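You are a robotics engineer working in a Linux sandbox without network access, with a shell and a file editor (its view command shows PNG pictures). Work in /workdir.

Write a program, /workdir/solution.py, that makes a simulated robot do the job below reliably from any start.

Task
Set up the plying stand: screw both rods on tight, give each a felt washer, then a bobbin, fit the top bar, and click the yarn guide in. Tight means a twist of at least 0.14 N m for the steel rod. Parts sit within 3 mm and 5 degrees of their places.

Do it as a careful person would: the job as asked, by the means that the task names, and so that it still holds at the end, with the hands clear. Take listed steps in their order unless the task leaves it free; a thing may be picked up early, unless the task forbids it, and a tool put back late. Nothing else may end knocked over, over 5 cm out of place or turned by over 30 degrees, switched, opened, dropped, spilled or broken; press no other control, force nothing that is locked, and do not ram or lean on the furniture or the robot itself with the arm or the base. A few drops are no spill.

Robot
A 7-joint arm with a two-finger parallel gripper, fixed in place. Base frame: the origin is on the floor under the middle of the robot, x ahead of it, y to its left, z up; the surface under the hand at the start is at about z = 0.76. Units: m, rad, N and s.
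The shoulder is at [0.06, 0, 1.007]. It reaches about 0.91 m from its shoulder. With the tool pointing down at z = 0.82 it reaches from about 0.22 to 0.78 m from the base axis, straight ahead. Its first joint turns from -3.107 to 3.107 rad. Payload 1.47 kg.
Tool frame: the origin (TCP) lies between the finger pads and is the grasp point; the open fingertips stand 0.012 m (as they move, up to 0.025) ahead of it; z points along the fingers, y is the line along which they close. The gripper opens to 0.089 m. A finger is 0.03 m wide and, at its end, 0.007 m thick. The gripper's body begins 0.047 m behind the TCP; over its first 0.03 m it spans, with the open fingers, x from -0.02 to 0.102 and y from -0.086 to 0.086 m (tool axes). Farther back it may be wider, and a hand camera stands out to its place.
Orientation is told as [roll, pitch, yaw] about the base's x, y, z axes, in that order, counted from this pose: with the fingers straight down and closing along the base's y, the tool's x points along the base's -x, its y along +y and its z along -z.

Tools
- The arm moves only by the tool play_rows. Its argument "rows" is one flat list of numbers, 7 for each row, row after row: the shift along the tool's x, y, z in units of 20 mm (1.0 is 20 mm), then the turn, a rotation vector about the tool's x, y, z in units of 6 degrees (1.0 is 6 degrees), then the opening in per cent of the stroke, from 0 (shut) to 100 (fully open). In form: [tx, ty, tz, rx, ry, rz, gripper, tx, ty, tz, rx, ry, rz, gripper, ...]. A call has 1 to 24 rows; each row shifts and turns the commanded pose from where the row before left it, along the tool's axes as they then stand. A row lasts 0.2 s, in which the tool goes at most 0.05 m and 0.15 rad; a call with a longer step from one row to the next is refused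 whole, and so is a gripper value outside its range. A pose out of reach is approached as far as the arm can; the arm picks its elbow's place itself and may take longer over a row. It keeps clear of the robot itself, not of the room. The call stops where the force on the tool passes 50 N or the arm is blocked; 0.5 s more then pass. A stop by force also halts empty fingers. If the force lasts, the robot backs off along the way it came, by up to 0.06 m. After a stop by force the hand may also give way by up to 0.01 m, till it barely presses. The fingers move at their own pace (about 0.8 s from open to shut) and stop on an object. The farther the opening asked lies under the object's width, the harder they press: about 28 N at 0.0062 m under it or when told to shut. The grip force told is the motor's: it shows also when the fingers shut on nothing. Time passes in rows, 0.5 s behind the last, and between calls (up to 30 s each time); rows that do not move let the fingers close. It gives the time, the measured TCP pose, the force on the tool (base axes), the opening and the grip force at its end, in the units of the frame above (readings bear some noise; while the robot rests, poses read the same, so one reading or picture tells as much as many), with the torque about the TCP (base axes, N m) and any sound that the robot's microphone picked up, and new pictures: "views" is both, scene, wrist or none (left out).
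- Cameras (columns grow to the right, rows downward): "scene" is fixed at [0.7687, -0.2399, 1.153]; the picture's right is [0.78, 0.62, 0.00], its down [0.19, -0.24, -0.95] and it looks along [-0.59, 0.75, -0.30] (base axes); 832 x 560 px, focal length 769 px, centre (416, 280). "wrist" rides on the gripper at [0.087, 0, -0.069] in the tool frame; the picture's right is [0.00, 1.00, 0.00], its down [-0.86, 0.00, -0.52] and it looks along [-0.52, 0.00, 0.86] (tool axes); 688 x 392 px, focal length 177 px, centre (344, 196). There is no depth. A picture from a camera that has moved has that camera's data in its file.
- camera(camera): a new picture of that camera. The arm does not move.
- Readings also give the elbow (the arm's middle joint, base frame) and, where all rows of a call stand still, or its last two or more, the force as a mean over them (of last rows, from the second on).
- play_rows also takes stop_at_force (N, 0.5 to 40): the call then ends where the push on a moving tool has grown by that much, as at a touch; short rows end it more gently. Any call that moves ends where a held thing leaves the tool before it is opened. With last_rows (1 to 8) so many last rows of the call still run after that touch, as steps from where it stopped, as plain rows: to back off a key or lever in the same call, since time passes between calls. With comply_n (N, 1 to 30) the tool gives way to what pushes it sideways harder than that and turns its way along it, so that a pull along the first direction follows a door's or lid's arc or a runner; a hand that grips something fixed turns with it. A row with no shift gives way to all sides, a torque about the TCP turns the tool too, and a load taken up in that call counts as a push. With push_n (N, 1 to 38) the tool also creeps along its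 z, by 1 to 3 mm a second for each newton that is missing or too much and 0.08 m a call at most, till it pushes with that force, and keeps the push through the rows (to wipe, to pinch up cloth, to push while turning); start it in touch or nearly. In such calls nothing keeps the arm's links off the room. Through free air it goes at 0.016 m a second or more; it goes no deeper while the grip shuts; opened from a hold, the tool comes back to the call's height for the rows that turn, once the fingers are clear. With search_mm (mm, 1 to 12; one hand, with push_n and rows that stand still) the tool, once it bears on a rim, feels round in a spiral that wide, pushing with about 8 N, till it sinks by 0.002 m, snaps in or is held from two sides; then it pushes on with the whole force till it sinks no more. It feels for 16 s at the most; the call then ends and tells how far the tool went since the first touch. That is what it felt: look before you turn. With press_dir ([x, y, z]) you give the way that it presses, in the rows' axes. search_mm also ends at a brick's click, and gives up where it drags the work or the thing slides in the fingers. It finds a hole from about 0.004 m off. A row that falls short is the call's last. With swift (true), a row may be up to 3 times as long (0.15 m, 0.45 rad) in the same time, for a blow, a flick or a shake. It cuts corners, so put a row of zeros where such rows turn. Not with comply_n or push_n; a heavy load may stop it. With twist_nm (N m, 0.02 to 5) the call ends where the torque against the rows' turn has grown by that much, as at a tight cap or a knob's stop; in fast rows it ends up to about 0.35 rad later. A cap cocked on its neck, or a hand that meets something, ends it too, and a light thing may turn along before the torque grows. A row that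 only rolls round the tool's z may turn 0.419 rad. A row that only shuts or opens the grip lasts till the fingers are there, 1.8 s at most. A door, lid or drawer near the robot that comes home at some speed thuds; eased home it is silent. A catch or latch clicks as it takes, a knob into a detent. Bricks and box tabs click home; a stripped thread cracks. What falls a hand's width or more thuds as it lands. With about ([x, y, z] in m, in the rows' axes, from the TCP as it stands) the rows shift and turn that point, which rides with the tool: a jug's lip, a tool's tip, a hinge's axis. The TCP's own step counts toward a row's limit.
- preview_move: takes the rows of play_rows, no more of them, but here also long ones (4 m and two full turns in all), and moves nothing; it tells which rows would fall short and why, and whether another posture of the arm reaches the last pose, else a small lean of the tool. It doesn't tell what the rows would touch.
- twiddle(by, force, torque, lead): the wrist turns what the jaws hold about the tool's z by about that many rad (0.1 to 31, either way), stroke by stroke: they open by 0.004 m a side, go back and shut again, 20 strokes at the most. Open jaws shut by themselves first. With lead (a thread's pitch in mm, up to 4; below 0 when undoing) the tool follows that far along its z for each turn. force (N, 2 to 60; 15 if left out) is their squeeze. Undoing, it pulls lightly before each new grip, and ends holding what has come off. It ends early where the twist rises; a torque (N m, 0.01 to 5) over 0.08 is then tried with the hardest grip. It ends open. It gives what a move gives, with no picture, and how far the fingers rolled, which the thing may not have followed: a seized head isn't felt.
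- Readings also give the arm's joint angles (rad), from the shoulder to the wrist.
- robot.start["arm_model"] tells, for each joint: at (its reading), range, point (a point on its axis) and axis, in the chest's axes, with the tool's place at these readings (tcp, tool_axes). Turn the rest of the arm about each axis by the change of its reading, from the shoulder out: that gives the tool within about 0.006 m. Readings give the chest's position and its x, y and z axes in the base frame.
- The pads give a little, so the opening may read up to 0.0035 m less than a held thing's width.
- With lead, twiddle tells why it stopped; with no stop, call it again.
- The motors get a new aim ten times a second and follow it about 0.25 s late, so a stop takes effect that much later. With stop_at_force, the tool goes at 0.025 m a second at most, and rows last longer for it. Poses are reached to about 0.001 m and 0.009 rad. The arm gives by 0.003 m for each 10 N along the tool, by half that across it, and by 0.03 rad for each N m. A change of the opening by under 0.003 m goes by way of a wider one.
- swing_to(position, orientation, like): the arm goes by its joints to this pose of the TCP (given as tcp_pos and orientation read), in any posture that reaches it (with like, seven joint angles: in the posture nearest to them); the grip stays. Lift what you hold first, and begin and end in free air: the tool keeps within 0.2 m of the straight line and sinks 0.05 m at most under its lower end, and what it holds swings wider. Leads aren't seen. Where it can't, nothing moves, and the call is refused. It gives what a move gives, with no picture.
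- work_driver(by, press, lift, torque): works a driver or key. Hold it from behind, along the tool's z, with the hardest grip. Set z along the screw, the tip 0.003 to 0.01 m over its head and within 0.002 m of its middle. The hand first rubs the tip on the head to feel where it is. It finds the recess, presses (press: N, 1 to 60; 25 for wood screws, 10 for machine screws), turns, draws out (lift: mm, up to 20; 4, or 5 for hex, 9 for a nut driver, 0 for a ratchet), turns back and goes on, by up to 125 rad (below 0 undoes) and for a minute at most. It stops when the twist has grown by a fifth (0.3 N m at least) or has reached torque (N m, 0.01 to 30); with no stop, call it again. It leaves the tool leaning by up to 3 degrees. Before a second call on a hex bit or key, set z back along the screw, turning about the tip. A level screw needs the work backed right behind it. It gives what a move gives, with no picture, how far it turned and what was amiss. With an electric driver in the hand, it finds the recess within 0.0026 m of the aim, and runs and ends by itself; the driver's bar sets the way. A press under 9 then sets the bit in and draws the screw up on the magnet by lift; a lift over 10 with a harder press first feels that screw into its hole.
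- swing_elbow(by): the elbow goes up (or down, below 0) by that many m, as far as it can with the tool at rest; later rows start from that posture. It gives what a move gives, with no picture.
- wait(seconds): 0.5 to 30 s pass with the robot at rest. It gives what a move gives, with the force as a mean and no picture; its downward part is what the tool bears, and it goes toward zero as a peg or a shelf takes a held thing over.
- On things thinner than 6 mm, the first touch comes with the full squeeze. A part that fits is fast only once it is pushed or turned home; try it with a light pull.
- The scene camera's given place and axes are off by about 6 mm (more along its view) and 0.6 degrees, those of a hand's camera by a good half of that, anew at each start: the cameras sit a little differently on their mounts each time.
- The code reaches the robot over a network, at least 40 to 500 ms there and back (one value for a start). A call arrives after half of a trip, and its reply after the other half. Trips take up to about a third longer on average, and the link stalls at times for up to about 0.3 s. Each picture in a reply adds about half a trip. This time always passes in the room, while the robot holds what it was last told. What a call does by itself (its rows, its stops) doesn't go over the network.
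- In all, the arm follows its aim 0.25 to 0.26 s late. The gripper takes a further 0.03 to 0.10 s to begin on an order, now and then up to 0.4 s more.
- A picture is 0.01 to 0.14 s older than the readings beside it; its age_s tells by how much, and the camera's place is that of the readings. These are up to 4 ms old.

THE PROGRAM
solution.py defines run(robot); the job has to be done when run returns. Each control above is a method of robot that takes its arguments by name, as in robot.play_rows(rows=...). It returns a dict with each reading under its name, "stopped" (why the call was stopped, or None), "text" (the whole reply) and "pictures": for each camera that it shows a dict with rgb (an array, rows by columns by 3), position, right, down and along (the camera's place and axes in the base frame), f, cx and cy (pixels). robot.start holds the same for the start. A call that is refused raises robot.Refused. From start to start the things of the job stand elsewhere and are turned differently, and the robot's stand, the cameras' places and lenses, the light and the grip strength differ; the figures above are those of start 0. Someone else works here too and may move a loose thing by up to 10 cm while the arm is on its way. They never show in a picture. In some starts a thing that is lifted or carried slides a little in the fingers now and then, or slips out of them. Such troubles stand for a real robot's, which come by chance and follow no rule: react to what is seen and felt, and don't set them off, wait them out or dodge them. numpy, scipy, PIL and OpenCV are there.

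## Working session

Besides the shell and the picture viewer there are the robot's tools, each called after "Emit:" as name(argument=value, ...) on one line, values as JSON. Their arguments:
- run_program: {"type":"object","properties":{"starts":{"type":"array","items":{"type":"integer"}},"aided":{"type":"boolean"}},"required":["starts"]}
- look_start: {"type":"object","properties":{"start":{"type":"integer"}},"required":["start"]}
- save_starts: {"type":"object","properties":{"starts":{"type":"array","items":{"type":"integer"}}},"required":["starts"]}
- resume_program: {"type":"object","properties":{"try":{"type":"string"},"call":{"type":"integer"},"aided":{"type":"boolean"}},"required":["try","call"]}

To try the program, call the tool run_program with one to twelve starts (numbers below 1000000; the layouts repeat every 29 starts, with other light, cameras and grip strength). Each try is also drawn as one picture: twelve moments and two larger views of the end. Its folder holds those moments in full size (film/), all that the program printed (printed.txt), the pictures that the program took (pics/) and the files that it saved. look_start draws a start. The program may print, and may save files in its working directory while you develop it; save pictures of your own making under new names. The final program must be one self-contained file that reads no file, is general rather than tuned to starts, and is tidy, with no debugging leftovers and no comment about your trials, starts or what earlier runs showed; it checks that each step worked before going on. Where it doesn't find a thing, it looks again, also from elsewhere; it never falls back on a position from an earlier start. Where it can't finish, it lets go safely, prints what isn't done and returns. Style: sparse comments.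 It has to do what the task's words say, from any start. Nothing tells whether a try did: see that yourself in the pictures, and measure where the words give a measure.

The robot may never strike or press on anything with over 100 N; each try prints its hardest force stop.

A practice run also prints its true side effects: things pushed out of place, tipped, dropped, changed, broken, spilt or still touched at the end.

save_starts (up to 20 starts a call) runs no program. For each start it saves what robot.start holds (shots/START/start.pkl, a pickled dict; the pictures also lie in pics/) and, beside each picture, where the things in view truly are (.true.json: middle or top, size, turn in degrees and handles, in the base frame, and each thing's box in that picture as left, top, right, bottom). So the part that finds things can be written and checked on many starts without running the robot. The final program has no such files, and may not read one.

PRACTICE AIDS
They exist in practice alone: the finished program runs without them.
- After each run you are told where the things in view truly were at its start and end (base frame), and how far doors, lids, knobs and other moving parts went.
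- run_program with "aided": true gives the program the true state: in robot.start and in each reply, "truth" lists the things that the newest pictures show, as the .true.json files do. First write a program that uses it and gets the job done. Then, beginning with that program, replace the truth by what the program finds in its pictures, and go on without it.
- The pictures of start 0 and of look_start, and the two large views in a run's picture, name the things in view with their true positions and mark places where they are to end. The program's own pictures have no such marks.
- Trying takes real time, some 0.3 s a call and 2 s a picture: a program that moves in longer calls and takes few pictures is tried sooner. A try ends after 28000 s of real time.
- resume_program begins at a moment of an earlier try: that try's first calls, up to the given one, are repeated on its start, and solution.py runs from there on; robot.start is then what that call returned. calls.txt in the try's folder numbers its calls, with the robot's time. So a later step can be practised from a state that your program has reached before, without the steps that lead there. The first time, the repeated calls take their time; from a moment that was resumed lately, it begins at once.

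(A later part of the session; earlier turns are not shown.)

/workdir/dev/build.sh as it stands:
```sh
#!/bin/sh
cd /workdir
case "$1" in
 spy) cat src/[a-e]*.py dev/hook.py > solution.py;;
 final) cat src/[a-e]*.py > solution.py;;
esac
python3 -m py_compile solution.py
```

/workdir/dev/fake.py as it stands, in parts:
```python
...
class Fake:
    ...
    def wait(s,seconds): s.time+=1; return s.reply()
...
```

Emit:
run_program(starts=[260,261,262,263,264,265,266,267,268,269,270,271])

```text
start 260: the program ran to its end; ended at 634 s after 366 calls; force stops 0; side effects: none; picture: runs/041_start260/film.png
truly, at the start (base frame, m): plying stand base middle [0.425, 0.417, 0.779], turned -126.0 degrees; felt washer middle [0.523, 0.346, 0.789], turned -42.0 degrees; plying bobbin middle [0.263, 0.59, 0.81], turned -79.0 degrees; felt washer middle [0.574, 0.3, 0.789], turned -42.0 degrees; plying bobbin middle [0.398, 0.61, 0.81], turned -15.0 degrees; top bar middle [0.136, 0.631, 0.767], turned 30.0 degrees; steel rod middle [0.567, 0.388, 0.856], turned -42.0 degrees; steel rod middle [0.611, 0.348, 0.856], turned -42.0 degrees; yarn guide middle [0.508, 0.279, 0.81], turned -42.0 degrees
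truly, at the end (base frame, m): plying stand base middle [0.425, 0.417, 0.779], turned -126.0 degrees; felt washer middle [0.466, 0.449, 0.808], turned -26.0 degrees; plying bobbin middle [0.467, 0.449, 0.861], turned -88.0 degrees; plying bobbin middle [0.408, 0.367, 0.861], turned -131.0 degrees; top bar middle [0.438, 0.407, 0.931], turned 54.0 degrees; steel rod middle [0.467, 0.448, 0.867], turned -129.0 degrees; steel rod middle [0.408, 0.367, 0.867], turned 68.0 degrees; yarn guide middle [0.395, 0.438, 0.821], turned 54.0 degrees; parts board middle [0.549, 0.323, 0.775], turned -42.0 degrees; ball winder crank middle [0.693, 0.382, 0.823], turned to 0.0 degrees (shut 0.0, open 360.0)
truly, parts that move: ball winder crank turns from 0 (shut) to 360 (open) degrees: 0 at the start, 0 to 0 on the way, 0 at the end; ball winder chuck turns from 0 (shut) to 360 (open) degrees: 0 at the start, 0 to 0 on the way, 0 at the end; ball winder guide arm turns from 0 (shut) to 75 (open) degrees: 0 at the start, 0 to 0 on the way, 0 at the end
The plying stand is set up.

start 261: the program ran to its end; ended at 764 s after 407 calls; force stops 0; side effects: none; picture: runs/041_start261/film.png
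truly, at the start (base frame, m): plying stand base middle [0.309, 0.428, 0.779], turned 140.0 degrees; felt washer middle [0.522, 0.374, 0.789], turned -62.0 degrees; plying bobbin middle [0.373, 0.239, 0.81], turned -178.0 degrees; felt washer middle [0.554, 0.313, 0.789], turned -62.0 degrees; plying bobbin middle [0.486, 0.592, 0.81], turned -112.0 degrees; top bar middle [0.225, 0.605, 0.767], turned -135.0 degrees; steel rod middle [0.577, 0.398, 0.856], turned -62.0 degrees; steel rod middle [0.605, 0.345, 0.856], turned -62.0 degrees; yarn guide middle [0.485, 0.315, 0.81], turned -62.0 degrees
truly, at the end (base frame, m): plying stand base middle [0.307, 0.426, 0.779], turned 141.0 degrees; plying bobbin middle [0.337, 0.381, 0.861], turned -175.0 degrees; plying bobbin middle [0.258, 0.444, 0.861], turned 135.0 degrees; top bar middle [0.297, 0.413, 0.931], turned -38.0 degrees; steel rod middle [0.258, 0.444, 0.867], turned 65.0 degrees; steel rod middle [0.336, 0.382, 0.867], turned 157.0 degrees; yarn guide middle [0.329, 0.454, 0.821], turned -38.0 degrees; parts board middle [0.538, 0.343, 0.775], turned -62.0 degrees; ball winder crank middle [0.728, 0.347, 0.823], turned to 0.0 degrees (shut 0.0, open 360.0)
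truly, parts that move: ball winder crank turns from 0 (shut) to 360 (open) degrees: 0 at the start, 0 to 0 on the way, 0 at the end; ball winder chuck turns from 0 (shut) to 360 (open) degrees: 0 at the start, 0 to 0 on the way, 0 at the end; ball winder guide arm turns from 0 (shut) to 75 (open) degrees: 0 at the start, 0 to 0 on the way, 0 at the end
The plying stand is set up.

start 262: the program ran to its end; ended at 582 s after 338 calls; force stops 0; side effects: none; picture: runs/041_start262/film.png
truly, at the start (base frame, m): plying stand base middle [0.352, 0.306, 0.779], turned 126.0 degrees; felt washer middle [0.519, 0.227, 0.789], turned -50.0 degrees; plying bobbin middle [0.483, 0.403, 0.81], turned -9.0 degrees; felt washer middle [0.564, 0.174, 0.789], turned -50.0 degrees; plying bobbin middle [0.27, 0.464, 0.81], turned -12.0 degrees; top bar middle [0.367, 0.573, 0.767], turned 125.0 degrees; steel rod middle [0.568, 0.262, 0.856], turned -50.0 degrees; steel rod middle [0.607, 0.217, 0.856], turned -50.0 degrees; yarn guide middle [0.496, 0.162, 0.81], turned -50.0 degrees; parts board middle [0.542, 0.201, 0.775], turned -50.0 degrees
truly, at the end (base frame, m): plying stand base middle [0.352, 0.305, 0.779], turned 127.0 degrees; plying bobbin middle [0.369, 0.256, 0.861], turned -157.0 degrees; felt washer middle [0.31, 0.336, 0.808], turned 151.0 degrees; plying bobbin middle [0.309, 0.335, 0.861], turned 146.0 degrees; top bar middle [0.339, 0.294, 0.931], turned -53.0 degrees; steel rod middle [0.369, 0.255, 0.867], turned 160.0 degrees; steel rod middle [0.31, 0.335, 0.867], turned 170.0 degrees; yarn guide middle [0.381, 0.326, 0.821], turned -54.0 degrees; parts board middle [0.541, 0.2, 0.775], turned -50.0 degrees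; ball winder crank middle [0.693, 0.311, 0.823], turned to 0.0 degrees (shut 0.0, open 360.0)
truly, parts that move: ball winder crank turns from 0 (shut) to 360 (open) degrees: 0 at the start, 0 to 0 on the way, 0 at the end; ball winder chuck turns from 0 (shut) to 360 (open) degrees: 0 at the start, 0 to 0 on the way, 0 at the end; ball winder guide arm turns from 0 (shut) to 75 (open) degrees: 0 at the start, 0 to 0 on the way, 0 at the end
The plying stand is set up.

start 263: the program ran to its end; ended at 636 s after 340 calls; force stops 0; side effects: none; picture: runs/041_start263/film.png
truly, at the start (base frame, m): plying stand base middle [0.335, 0.431, 0.779], turned -32.0 degrees; felt washer middle [0.457, 0.31, 0.789], turned -50.0 degrees; plying bobbin middle [0.361, 0.656, 0.81], turned 22.0 degrees; felt washer middle [0.502, 0.258, 0.789], turned -50.0 degrees; plying bobbin middle [0.412, 0.574, 0.81], turned 135.0 degrees; top bar middle [0.159, 0.582, 0.767], turned 103.0 degrees; steel rod middle [0.506, 0.346, 0.856], turned -50.0 degrees; steel rod middle [0.545, 0.3, 0.856], turned -50.0 degrees; yarn guide middle [0.433, 0.245, 0.81], turned -50.0 degrees; parts board middle [0.479, 0.284, 0.775], turned -50.0 degrees
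truly, at the end (base frame, m): plying stand base middle [0.334, 0.43, 0.779], turned -32.0 degrees; plying bobbin middle [0.299, 0.469, 0.861], turned -111.0 degrees; plying bobbin middle [0.384, 0.418, 0.861], turned -176.0 degrees; top bar middle [0.343, 0.443, 0.931], turned -32.0 degrees; steel rod middle [0.385, 0.417, 0.867], turned -4.0 degrees; steel rod middle [0.3, 0.47, 0.867], turned 13.0 degrees; yarn guide middle [0.315, 0.399, 0.821], turned -32.0 degrees; parts board middle [0.479, 0.284, 0.775], turned -50.0 degrees; ball winder crank middle [0.657, 0.417, 0.823], turned to 0.0 degrees (shut 0.0, open 360.0)
truly, parts that move: ball winder crank turns from 0 (shut) to 360 (open) degrees: 0 at the start, 0 to 0 on the way, 0 at the end; ball winder chuck turns from 0 (shut) to 360 (open) degrees: 0 at the start, 0 to 0 on the way, 0 at the end; ball winder guide arm turns from 0 (shut) to 75 (open) degrees: 0 at the start, 0 to 0 on the way, 0 at the end
The plying stand is set up.

start 264: the program ran to its end; ended at 711 s after 371 calls; force stops 0; side effects: ply bobbin1 on the floor; picture: runs/041_start264/film.png
truly, at the start (base frame, m): plying stand base middle [0.489, 0.523, 0.779], turned 58.0 degrees; felt washer middle [0.542, 0.38, 0.789], turned -39.0 degrees; plying bobbin middle [0.194, 0.586, 0.81], turned -77.0 degrees; felt washer middle [0.595, 0.337, 0.789], turned -39.0 degrees; plying bobbin middle [0.301, 0.52, 0.81], turned 160.0 degrees; top bar middle [0.226, 0.804, 0.767], turned 56.0 degrees; steel rod middle [0.583, 0.424, 0.856], turned -39.0 degrees; steel rod middle [0.629, 0.386, 0.856], turned -39.0 degrees; yarn guide middle [0.53, 0.312, 0.81], turned -39.0 degrees
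truly, at the end (base frame, m): plying stand base middle [0.488, 0.523, 0.779], turned 58.0 degrees; felt washer middle [0.501, 0.573, 0.808], turned 104.0 degrees; felt washer middle [0.449, 0.489, 0.808], turned -125.0 degrees; plying bobbin middle [0.502, 0.574, 0.861], turned -118.0 degrees; top bar middle [0.226, 0.804, 0.767], turned 56.0 degrees; steel rod middle [0.502, 0.573, 0.867], turned 76.0 degrees; steel rod middle [0.448, 0.489, 0.867], turned 124.0 degrees; yarn guide middle [0.53, 0.312, 0.81], turned -39.0 degrees; parts board middle [0.568, 0.359, 0.775], turned -39.0 degrees
truly, parts that move: ball winder crank turns from 0 (shut) to 360 (open) degrees: 0 at the start, 0 to 0 on the way, 0 at the end; ball winder chuck turns from 0 (shut) to 360 (open) degrees: 0 at the start, 0 to 0 on the way, 0 at the end; ball winder guide arm turns from 0 (shut) to 75 (open) degrees: 0 at the start, 0 to 0 on the way, 0 at the end
Trouble with a bobbin: the bobbin has slipped.
Giving up: the bobbin is nowhere to be seen.
Not done: a bobbin, the top bar, the yarn guide

start 265: the program ran to its end; ended at 625 s after 359 calls; force stops 0; side effects: none; picture: runs/041_start265/film.png
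truly, at the start (base frame, m): plying stand base middle [0.435, 0.301, 0.779], turned 175.0 degrees; felt washer middle [0.597, 0.218, 0.789], turned -44.0 degrees; plying bobbin middle [0.334, 0.429, 0.81], turned 137.0 degrees; felt washer middle [0.647, 0.171, 0.789], turned -44.0 degrees; plying bobbin middle [0.469, 0.534, 0.81], turned -127.0 degrees; top bar middle [0.233, 0.589, 0.767], turned -149.0 degrees; steel rod middle [0.642, 0.259, 0.856], turned -44.0 degrees; steel rod middle [0.685, 0.217, 0.856], turned -44.0 degrees; yarn guide middle [0.58, 0.151, 0.81], turned -44.0 degrees
truly, at the end (base frame, m): plying stand base middle [0.435, 0.301, 0.779], turned 175.0 degrees; plying bobbin middle [0.482, 0.28, 0.861], turned -132.0 degrees; plying bobbin middle [0.384, 0.288, 0.861], turned -78.0 degrees; top bar middle [0.433, 0.284, 0.931], turned 175.0 degrees; steel rod middle [0.483, 0.281, 0.867], turned -136.0 degrees; steel rod middle [0.383, 0.289, 0.867], turned 80.0 degrees; yarn guide middle [0.438, 0.337, 0.821], turned -4.0 degrees; parts board middle [0.622, 0.195, 0.775], turned -43.0 degrees; ball winder crank middle [0.763, 0.311, 0.823], turned to 0.0 degrees (shut 0.0, open 360.0)
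truly, parts that move: ball winder crank turns from 0 (shut) to 360 (open) degrees: 0 at the start, 0 to 0 on the way, 0 at the end; ball winder chuck turns from 0 (shut) to 360 (open) degrees: 0 at the start, 0 to 0 on the way, 0 at the end; ball winder guide arm turns from 0 (shut) to 75 (open) degrees: 0 at the start, 0 to 0 on the way, 0 at the end
Trouble with the top bar: the bar has slipped.
Trouble with the top bar: the bar has slipped.
The plying stand is set up.

start 266: the program ran to its end; ended at 644 s after 359 calls; force stops 0; side effects: none; picture: runs/041_start266/film.png
truly, at the start (base frame, m): plying stand base middle [0.427, 0.444, 0.779], turned 121.0 degrees; felt washer middle [0.471, 0.276, 0.789], turned -47.0 degrees; plying bobbin middle [0.187, 0.69, 0.81], turned 6.0 degrees; felt washer middle [0.518, 0.225, 0.789], turned -47.0 degrees; plying bobbin middle [0.297, 0.574, 0.81], turned -78.0 degrees; top bar middle [0.259, 0.416, 0.767], turned 112.0 degrees; steel rod middle [0.518, 0.313, 0.856], turned -47.0 degrees; steel rod middle [0.559, 0.27, 0.856], turned -47.0 degrees; yarn guide middle [0.451, 0.21, 0.81], turned -47.0 degrees
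truly, at the end (base frame, m): plying stand base middle [0.426, 0.443, 0.779], turned 120.0 degrees; plying bobbin middle [0.438, 0.391, 0.861], turned 89.0 degrees; plying bobbin middle [0.387, 0.477, 0.861], turned -90.0 degrees; top bar middle [0.412, 0.436, 0.931], turned -60.0 degrees; steel rod middle [0.387, 0.478, 0.867], turned 2.0 degrees; steel rod middle [0.438, 0.392, 0.867], turned -1.0 degrees; yarn guide middle [0.457, 0.461, 0.821], turned -59.0 degrees; parts board middle [0.494, 0.251, 0.775], turned -47.0 degrees; ball winder crank middle [0.693, 0.382, 0.823], turned to 0.0 degrees (shut 0.0, open 360.0)
truly, parts that move: ball winder crank turns from 0 (shut) to 360 (open) degrees: 0 at the start, 0 to 0 on the way, 0 at the end; ball winder chuck turns from 0 (shut) to 360 (open) degrees: 0 at the start, 0 to 0 on the way, 0 at the end; ball winder guide arm turns from 0 (shut) to 75 (open) degrees: 0 at the start, 0 to 0 on the way, 0 at the end
Trouble with a bobbin: the bobbin has slipped.
Trouble with a bobbin: the bobbin has slipped.
The plying stand is set up.

start 267: the program ran to its end; ended at 661 s after 360 calls; force stops 0; side effects: none; picture: runs/041_start267/film.png
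truly, at the start (base frame, m): plying stand base middle [0.504, 0.504, 0.779], turned 130.0 degrees; felt washer middle [0.612, 0.345, 0.789], turned -29.0 degrees; plying bobbin middle [0.394, 0.405, 0.81], turned -134.0 degrees; felt washer middle [0.672, 0.311, 0.789], turned -29.0 degrees; plying bobbin middle [0.325, 0.646, 0.81], turned 95.0 degrees; top bar middle [0.286, 0.518, 0.767], turned 135.0 degrees; steel rod middle [0.645, 0.395, 0.856], turned -29.0 degrees; steel rod middle [0.698, 0.365, 0.856], turned -29.0 degrees; yarn guide middle [0.613, 0.275, 0.81], turned -29.0 degrees; parts board middle [0.642, 0.328, 0.775], turned -29.0 degrees
truly, at the end (base frame, m): plying stand base middle [0.505, 0.504, 0.779], turned 131.0 degrees; plying bobbin middle [0.525, 0.457, 0.861], turned 144.0 degrees; plying bobbin middle [0.461, 0.531, 0.861], turned 120.0 degrees; top bar middle [0.493, 0.494, 0.931], turned 131.0 degrees; steel rod middle [0.525, 0.456, 0.867], turned 132.0 degrees; steel rod middle [0.46, 0.532, 0.867], turned 99.0 degrees; yarn guide middle [0.532, 0.528, 0.821], turned -49.0 degrees; parts board middle [0.642, 0.328, 0.775], turned -29.0 degrees
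truly, parts that move: ball winder crank turns from 0 (shut) to 360 (open) degrees: 0 at the start, 0 to 0 on the way, 0 at the end; ball winder chuck turns from 0 (shut) to 360 (open) degrees: 0 at the start, 0 to 0 on the way, 0 at the end; ball winder guide arm turns from 0 (shut) to 75 (open) degrees: 0 at the start, 0 to 0 on the way, 0 at the end
The plying stand is set up.

start 268: the program ran to its end; ended at 588 s after 325 calls; force stops 0; side effects: none; picture: runs/041_start268/film.png
truly, at the start (base frame, m): plying stand base middle [0.405, 0.324, 0.779], turned 142.0 degrees; felt washer middle [0.551, 0.179, 0.789], turned -39.0 degrees; plying bobbin middle [0.252, 0.409, 0.81], turned 14.0 degrees; felt washer middle [0.605, 0.136, 0.789], turned -39.0 degrees; plying bobbin middle [0.289, 0.576, 0.81], turned -7.0 degrees; top bar middle [0.447, 0.519, 0.767], turned 168.0 degrees; steel rod middle [0.592, 0.223, 0.856], turned -39.0 degrees; steel rod middle [0.639, 0.185, 0.856], turned -39.0 degrees; yarn guide middle [0.541, 0.11, 0.81], turned -39.0 degrees; parts board middle [0.578, 0.157, 0.775], turned -39.0 degrees; ball winder crank middle [0.728, 0.276, 0.823], turned to 0.0 degrees (shut 0.0, open 360.0); ball winder core middle [0.474, 0.643, 0.807], turned -45.0 degrees; ball winder core middle [0.573, 0.629, 0.807], turned -45.0 degrees; ball winder chuck middle [0.783, 0.433, 0.811], turned to 0.0 degrees (shut 0.0, open 360.0)
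truly, at the end (base frame, m): plying stand base middle [0.404, 0.323, 0.779], turned 143.0 degrees; plying bobbin middle [0.354, 0.341, 0.861], turned -156.0 degrees; plying bobbin middle [0.434, 0.28, 0.861], turned -70.0 degrees; top bar middle [0.394, 0.31, 0.931], turned -37.0 degrees; steel rod middle [0.354, 0.341, 0.867], turned -135.0 degrees; steel rod middle [0.434, 0.28, 0.867], turned 37.0 degrees; yarn guide middle [0.426, 0.352, 0.821], turned -37.0 degrees; parts board middle [0.578, 0.157, 0.775], turned -39.0 degrees; ball winder crank middle [0.728, 0.276, 0.823], turned to 0.0 degrees (shut 0.0, open 360.0); ball winder core middle [0.474, 0.643, 0.807], turned -45.0 degrees
truly, parts that move: ball winder crank turns from 0 (shut) to 360 (open) degrees: 0 at the start, 0 to 0 on the way, 0 at the end; ball winder chuck turns from 0 (shut) to 360 (open) degrees: 0 at the start, 0 to 0 on the way, 0 at the end; ball winder guide arm turns from 0 (shut) to 75 (open) degrees: 0 at the start, 0 to 0 on the way, 0 at the end
The plying stand is set up.

start 269: the program ran to its end; ended at 591 s after 354 calls; force stops 0; side effects: none; picture: runs/041_start269/film.png
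truly, at the start (base frame, m): plying stand base middle [0.349, 0.378, 0.779], turned -42.0 degrees; felt washer middle [0.48, 0.259, 0.789], turned -64.0 degrees; plying bobbin middle [0.243, 0.326, 0.81], turned 36.0 degrees; felt washer middle [0.51, 0.197, 0.789], turned -64.0 degrees; plying bobbin middle [0.402, 0.533, 0.81], turned -26.0 degrees; top bar middle [0.102, 0.548, 0.767], turned -166.0 degrees; steel rod middle [0.536, 0.282, 0.856], turned -64.0 degrees; steel rod middle [0.562, 0.228, 0.856], turned -64.0 degrees; yarn guide middle [0.441, 0.202, 0.81], turned -64.0 degrees; parts board middle [0.495, 0.228, 0.775], turned -64.0 degrees; ball winder crank middle [0.657, 0.347, 0.823], turned to 0.0 degrees (shut 0.0, open 360.0)
truly, at the end (base frame, m): plying stand base middle [0.349, 0.377, 0.779], turned -42.0 degrees; plying bobbin middle [0.322, 0.422, 0.861], turned 164.0 degrees; felt washer middle [0.396, 0.355, 0.808], turned 88.0 degrees; plying bobbin middle [0.397, 0.356, 0.861], turned -157.0 degrees; top bar middle [0.359, 0.388, 0.931], turned -42.0 degrees; steel rod middle [0.396, 0.355, 0.867], turned -18.0 degrees; steel rod middle [0.322, 0.422, 0.867], turned -2.0 degrees; yarn guide middle [0.324, 0.35, 0.821], turned -42.0 degrees; parts board middle [0.495, 0.228, 0.775], turned -64.0 degrees; ball winder crank middle [0.657, 0.347, 0.823], turned to 0.0 degrees (shut 0.0, open 360.0)
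truly, parts that move: ball winder crank turns from 0 (shut) to 360 (open) degrees: 0 at the start, 0 to 0 on the way, 0 at the end; ball winder chuck turns from 0 (shut) to 360 (open) degrees: 0 at the start, 0 to 0 on the way, 0 at the end; ball winder guide arm turns from 0 (shut) to 75 (open) degrees: 0 at the start, 0 to 0 on the way, 0 at the end
The plying stand is set up.

start 270: the program ran to its end; ended at 642 s after 335 calls; force stops 0; side effects: none; picture: runs/041_start270/film.png
truly, at the start (base frame, m): plying stand base middle [0.389, 0.458, 0.779], turned 28.0 degrees; felt washer middle [0.504, 0.204, 0.789], turned -51.0 degrees; plying bobbin middle [0.204, 0.393, 0.81], turned 92.0 degrees; felt washer middle [0.548, 0.151, 0.789], turned -51.0 degrees; plying bobbin middle [0.319, 0.281, 0.81], turned 7.0 degrees; top bar middle [0.131, 0.545, 0.767], turned -42.0 degrees; steel rod middle [0.553, 0.239, 0.856], turned -51.0 degrees; steel rod middle [0.591, 0.192, 0.856], turned -51.0 degrees; yarn guide middle [0.479, 0.14, 0.81], turned -51.0 degrees; parts board middle [0.526, 0.178, 0.775], turned -51.0 degrees
truly, at the end (base frame, m): plying stand base middle [0.388, 0.458, 0.779], turned 28.0 degrees; felt washer middle [0.424, 0.496, 0.808], turned 142.0 degrees; plying bobbin middle [0.336, 0.447, 0.861], turned -27.0 degrees; plying bobbin middle [0.425, 0.495, 0.861], turned 74.0 degrees; top bar middle [0.381, 0.471, 0.931], turned 28.0 degrees; steel rod middle [0.425, 0.495, 0.867], turned 6.0 degrees; steel rod middle [0.337, 0.448, 0.867], turned 19.0 degrees; yarn guide middle [0.405, 0.426, 0.821], turned -152.0 degrees; parts board middle [0.526, 0.178, 0.775], turned -51.0 degrees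; ball winder crank middle [0.693, 0.311, 0.823], turned to 0.0 degrees (shut 0.0, open 360.0)
truly, parts that move: ball winder crank turns from 0 (shut) to 360 (open) degrees: 0 at the start, 0 to 0 on the way, 0 at the end; ball winder chuck turns from 0 (shut) to 360 (open) degrees: 0 at the start, 0 to 0 on the way, 0 at the end; ball winder guide arm turns from 0 (shut) to 75 (open) degrees: 0 at the start, 0 to 0 on the way, 0 at the end
The plying stand is set up.

start 271: the program ran to its end; ended at 649 s after 351 calls; force stops 0; side effects: none; picture: runs/041_start271/film.png
truly, at the start (base frame, m): plying stand base middle [0.484, 0.455, 0.779], turned -118.0 degrees; felt washer middle [0.603, 0.38, 0.789], turned -51.0 degrees; plying bobbin middle [0.211, 0.611, 0.81], turned 163.0 degrees; felt washer middle [0.646, 0.326, 0.789], turned -51.0 degrees; plying bobbin middle [0.33, 0.521, 0.81], turned 42.0 degrees; top bar middle [0.289, 0.663, 0.767], turned 124.0 degrees; steel rod middle [0.652, 0.414, 0.856], turned -51.0 degrees; steel rod middle [0.69, 0.367, 0.856], turned -51.0 degrees; yarn guide middle [0.578, 0.315, 0.81], turned -51.0 degrees
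truly, at the end (base frame, m): plying stand base middle [0.484, 0.454, 0.779], turned -118.0 degrees; plying bobbin middle [0.475, 0.404, 0.861], turned -178.0 degrees; plying bobbin middle [0.521, 0.49, 0.861], turned 130.0 degrees; top bar middle [0.498, 0.447, 0.931], turned 62.0 degrees; steel rod middle [0.522, 0.491, 0.867], turned 98.0 degrees; steel rod middle [0.475, 0.403, 0.867], turned 92.0 degrees; yarn guide middle [0.452, 0.471, 0.821], turned 62.0 degrees; parts board middle [0.624, 0.353, 0.775], turned -51.0 degrees
truly, parts that move: ball winder crank turns from 0 (shut) to 360 (open) degrees: 0 at the start, 0 to 0 on the way, 0 at the end; ball winder chuck turns from 0 (shut) to 360 (open) degrees: 0 at the start, 0 to 0 on the way, 0 at the end; ball winder guide arm turns from 0 (shut) to 75 (open) degrees: 0 at the start, 0 to 0 on the way, 0 at the end
The plying stand is set up.
```

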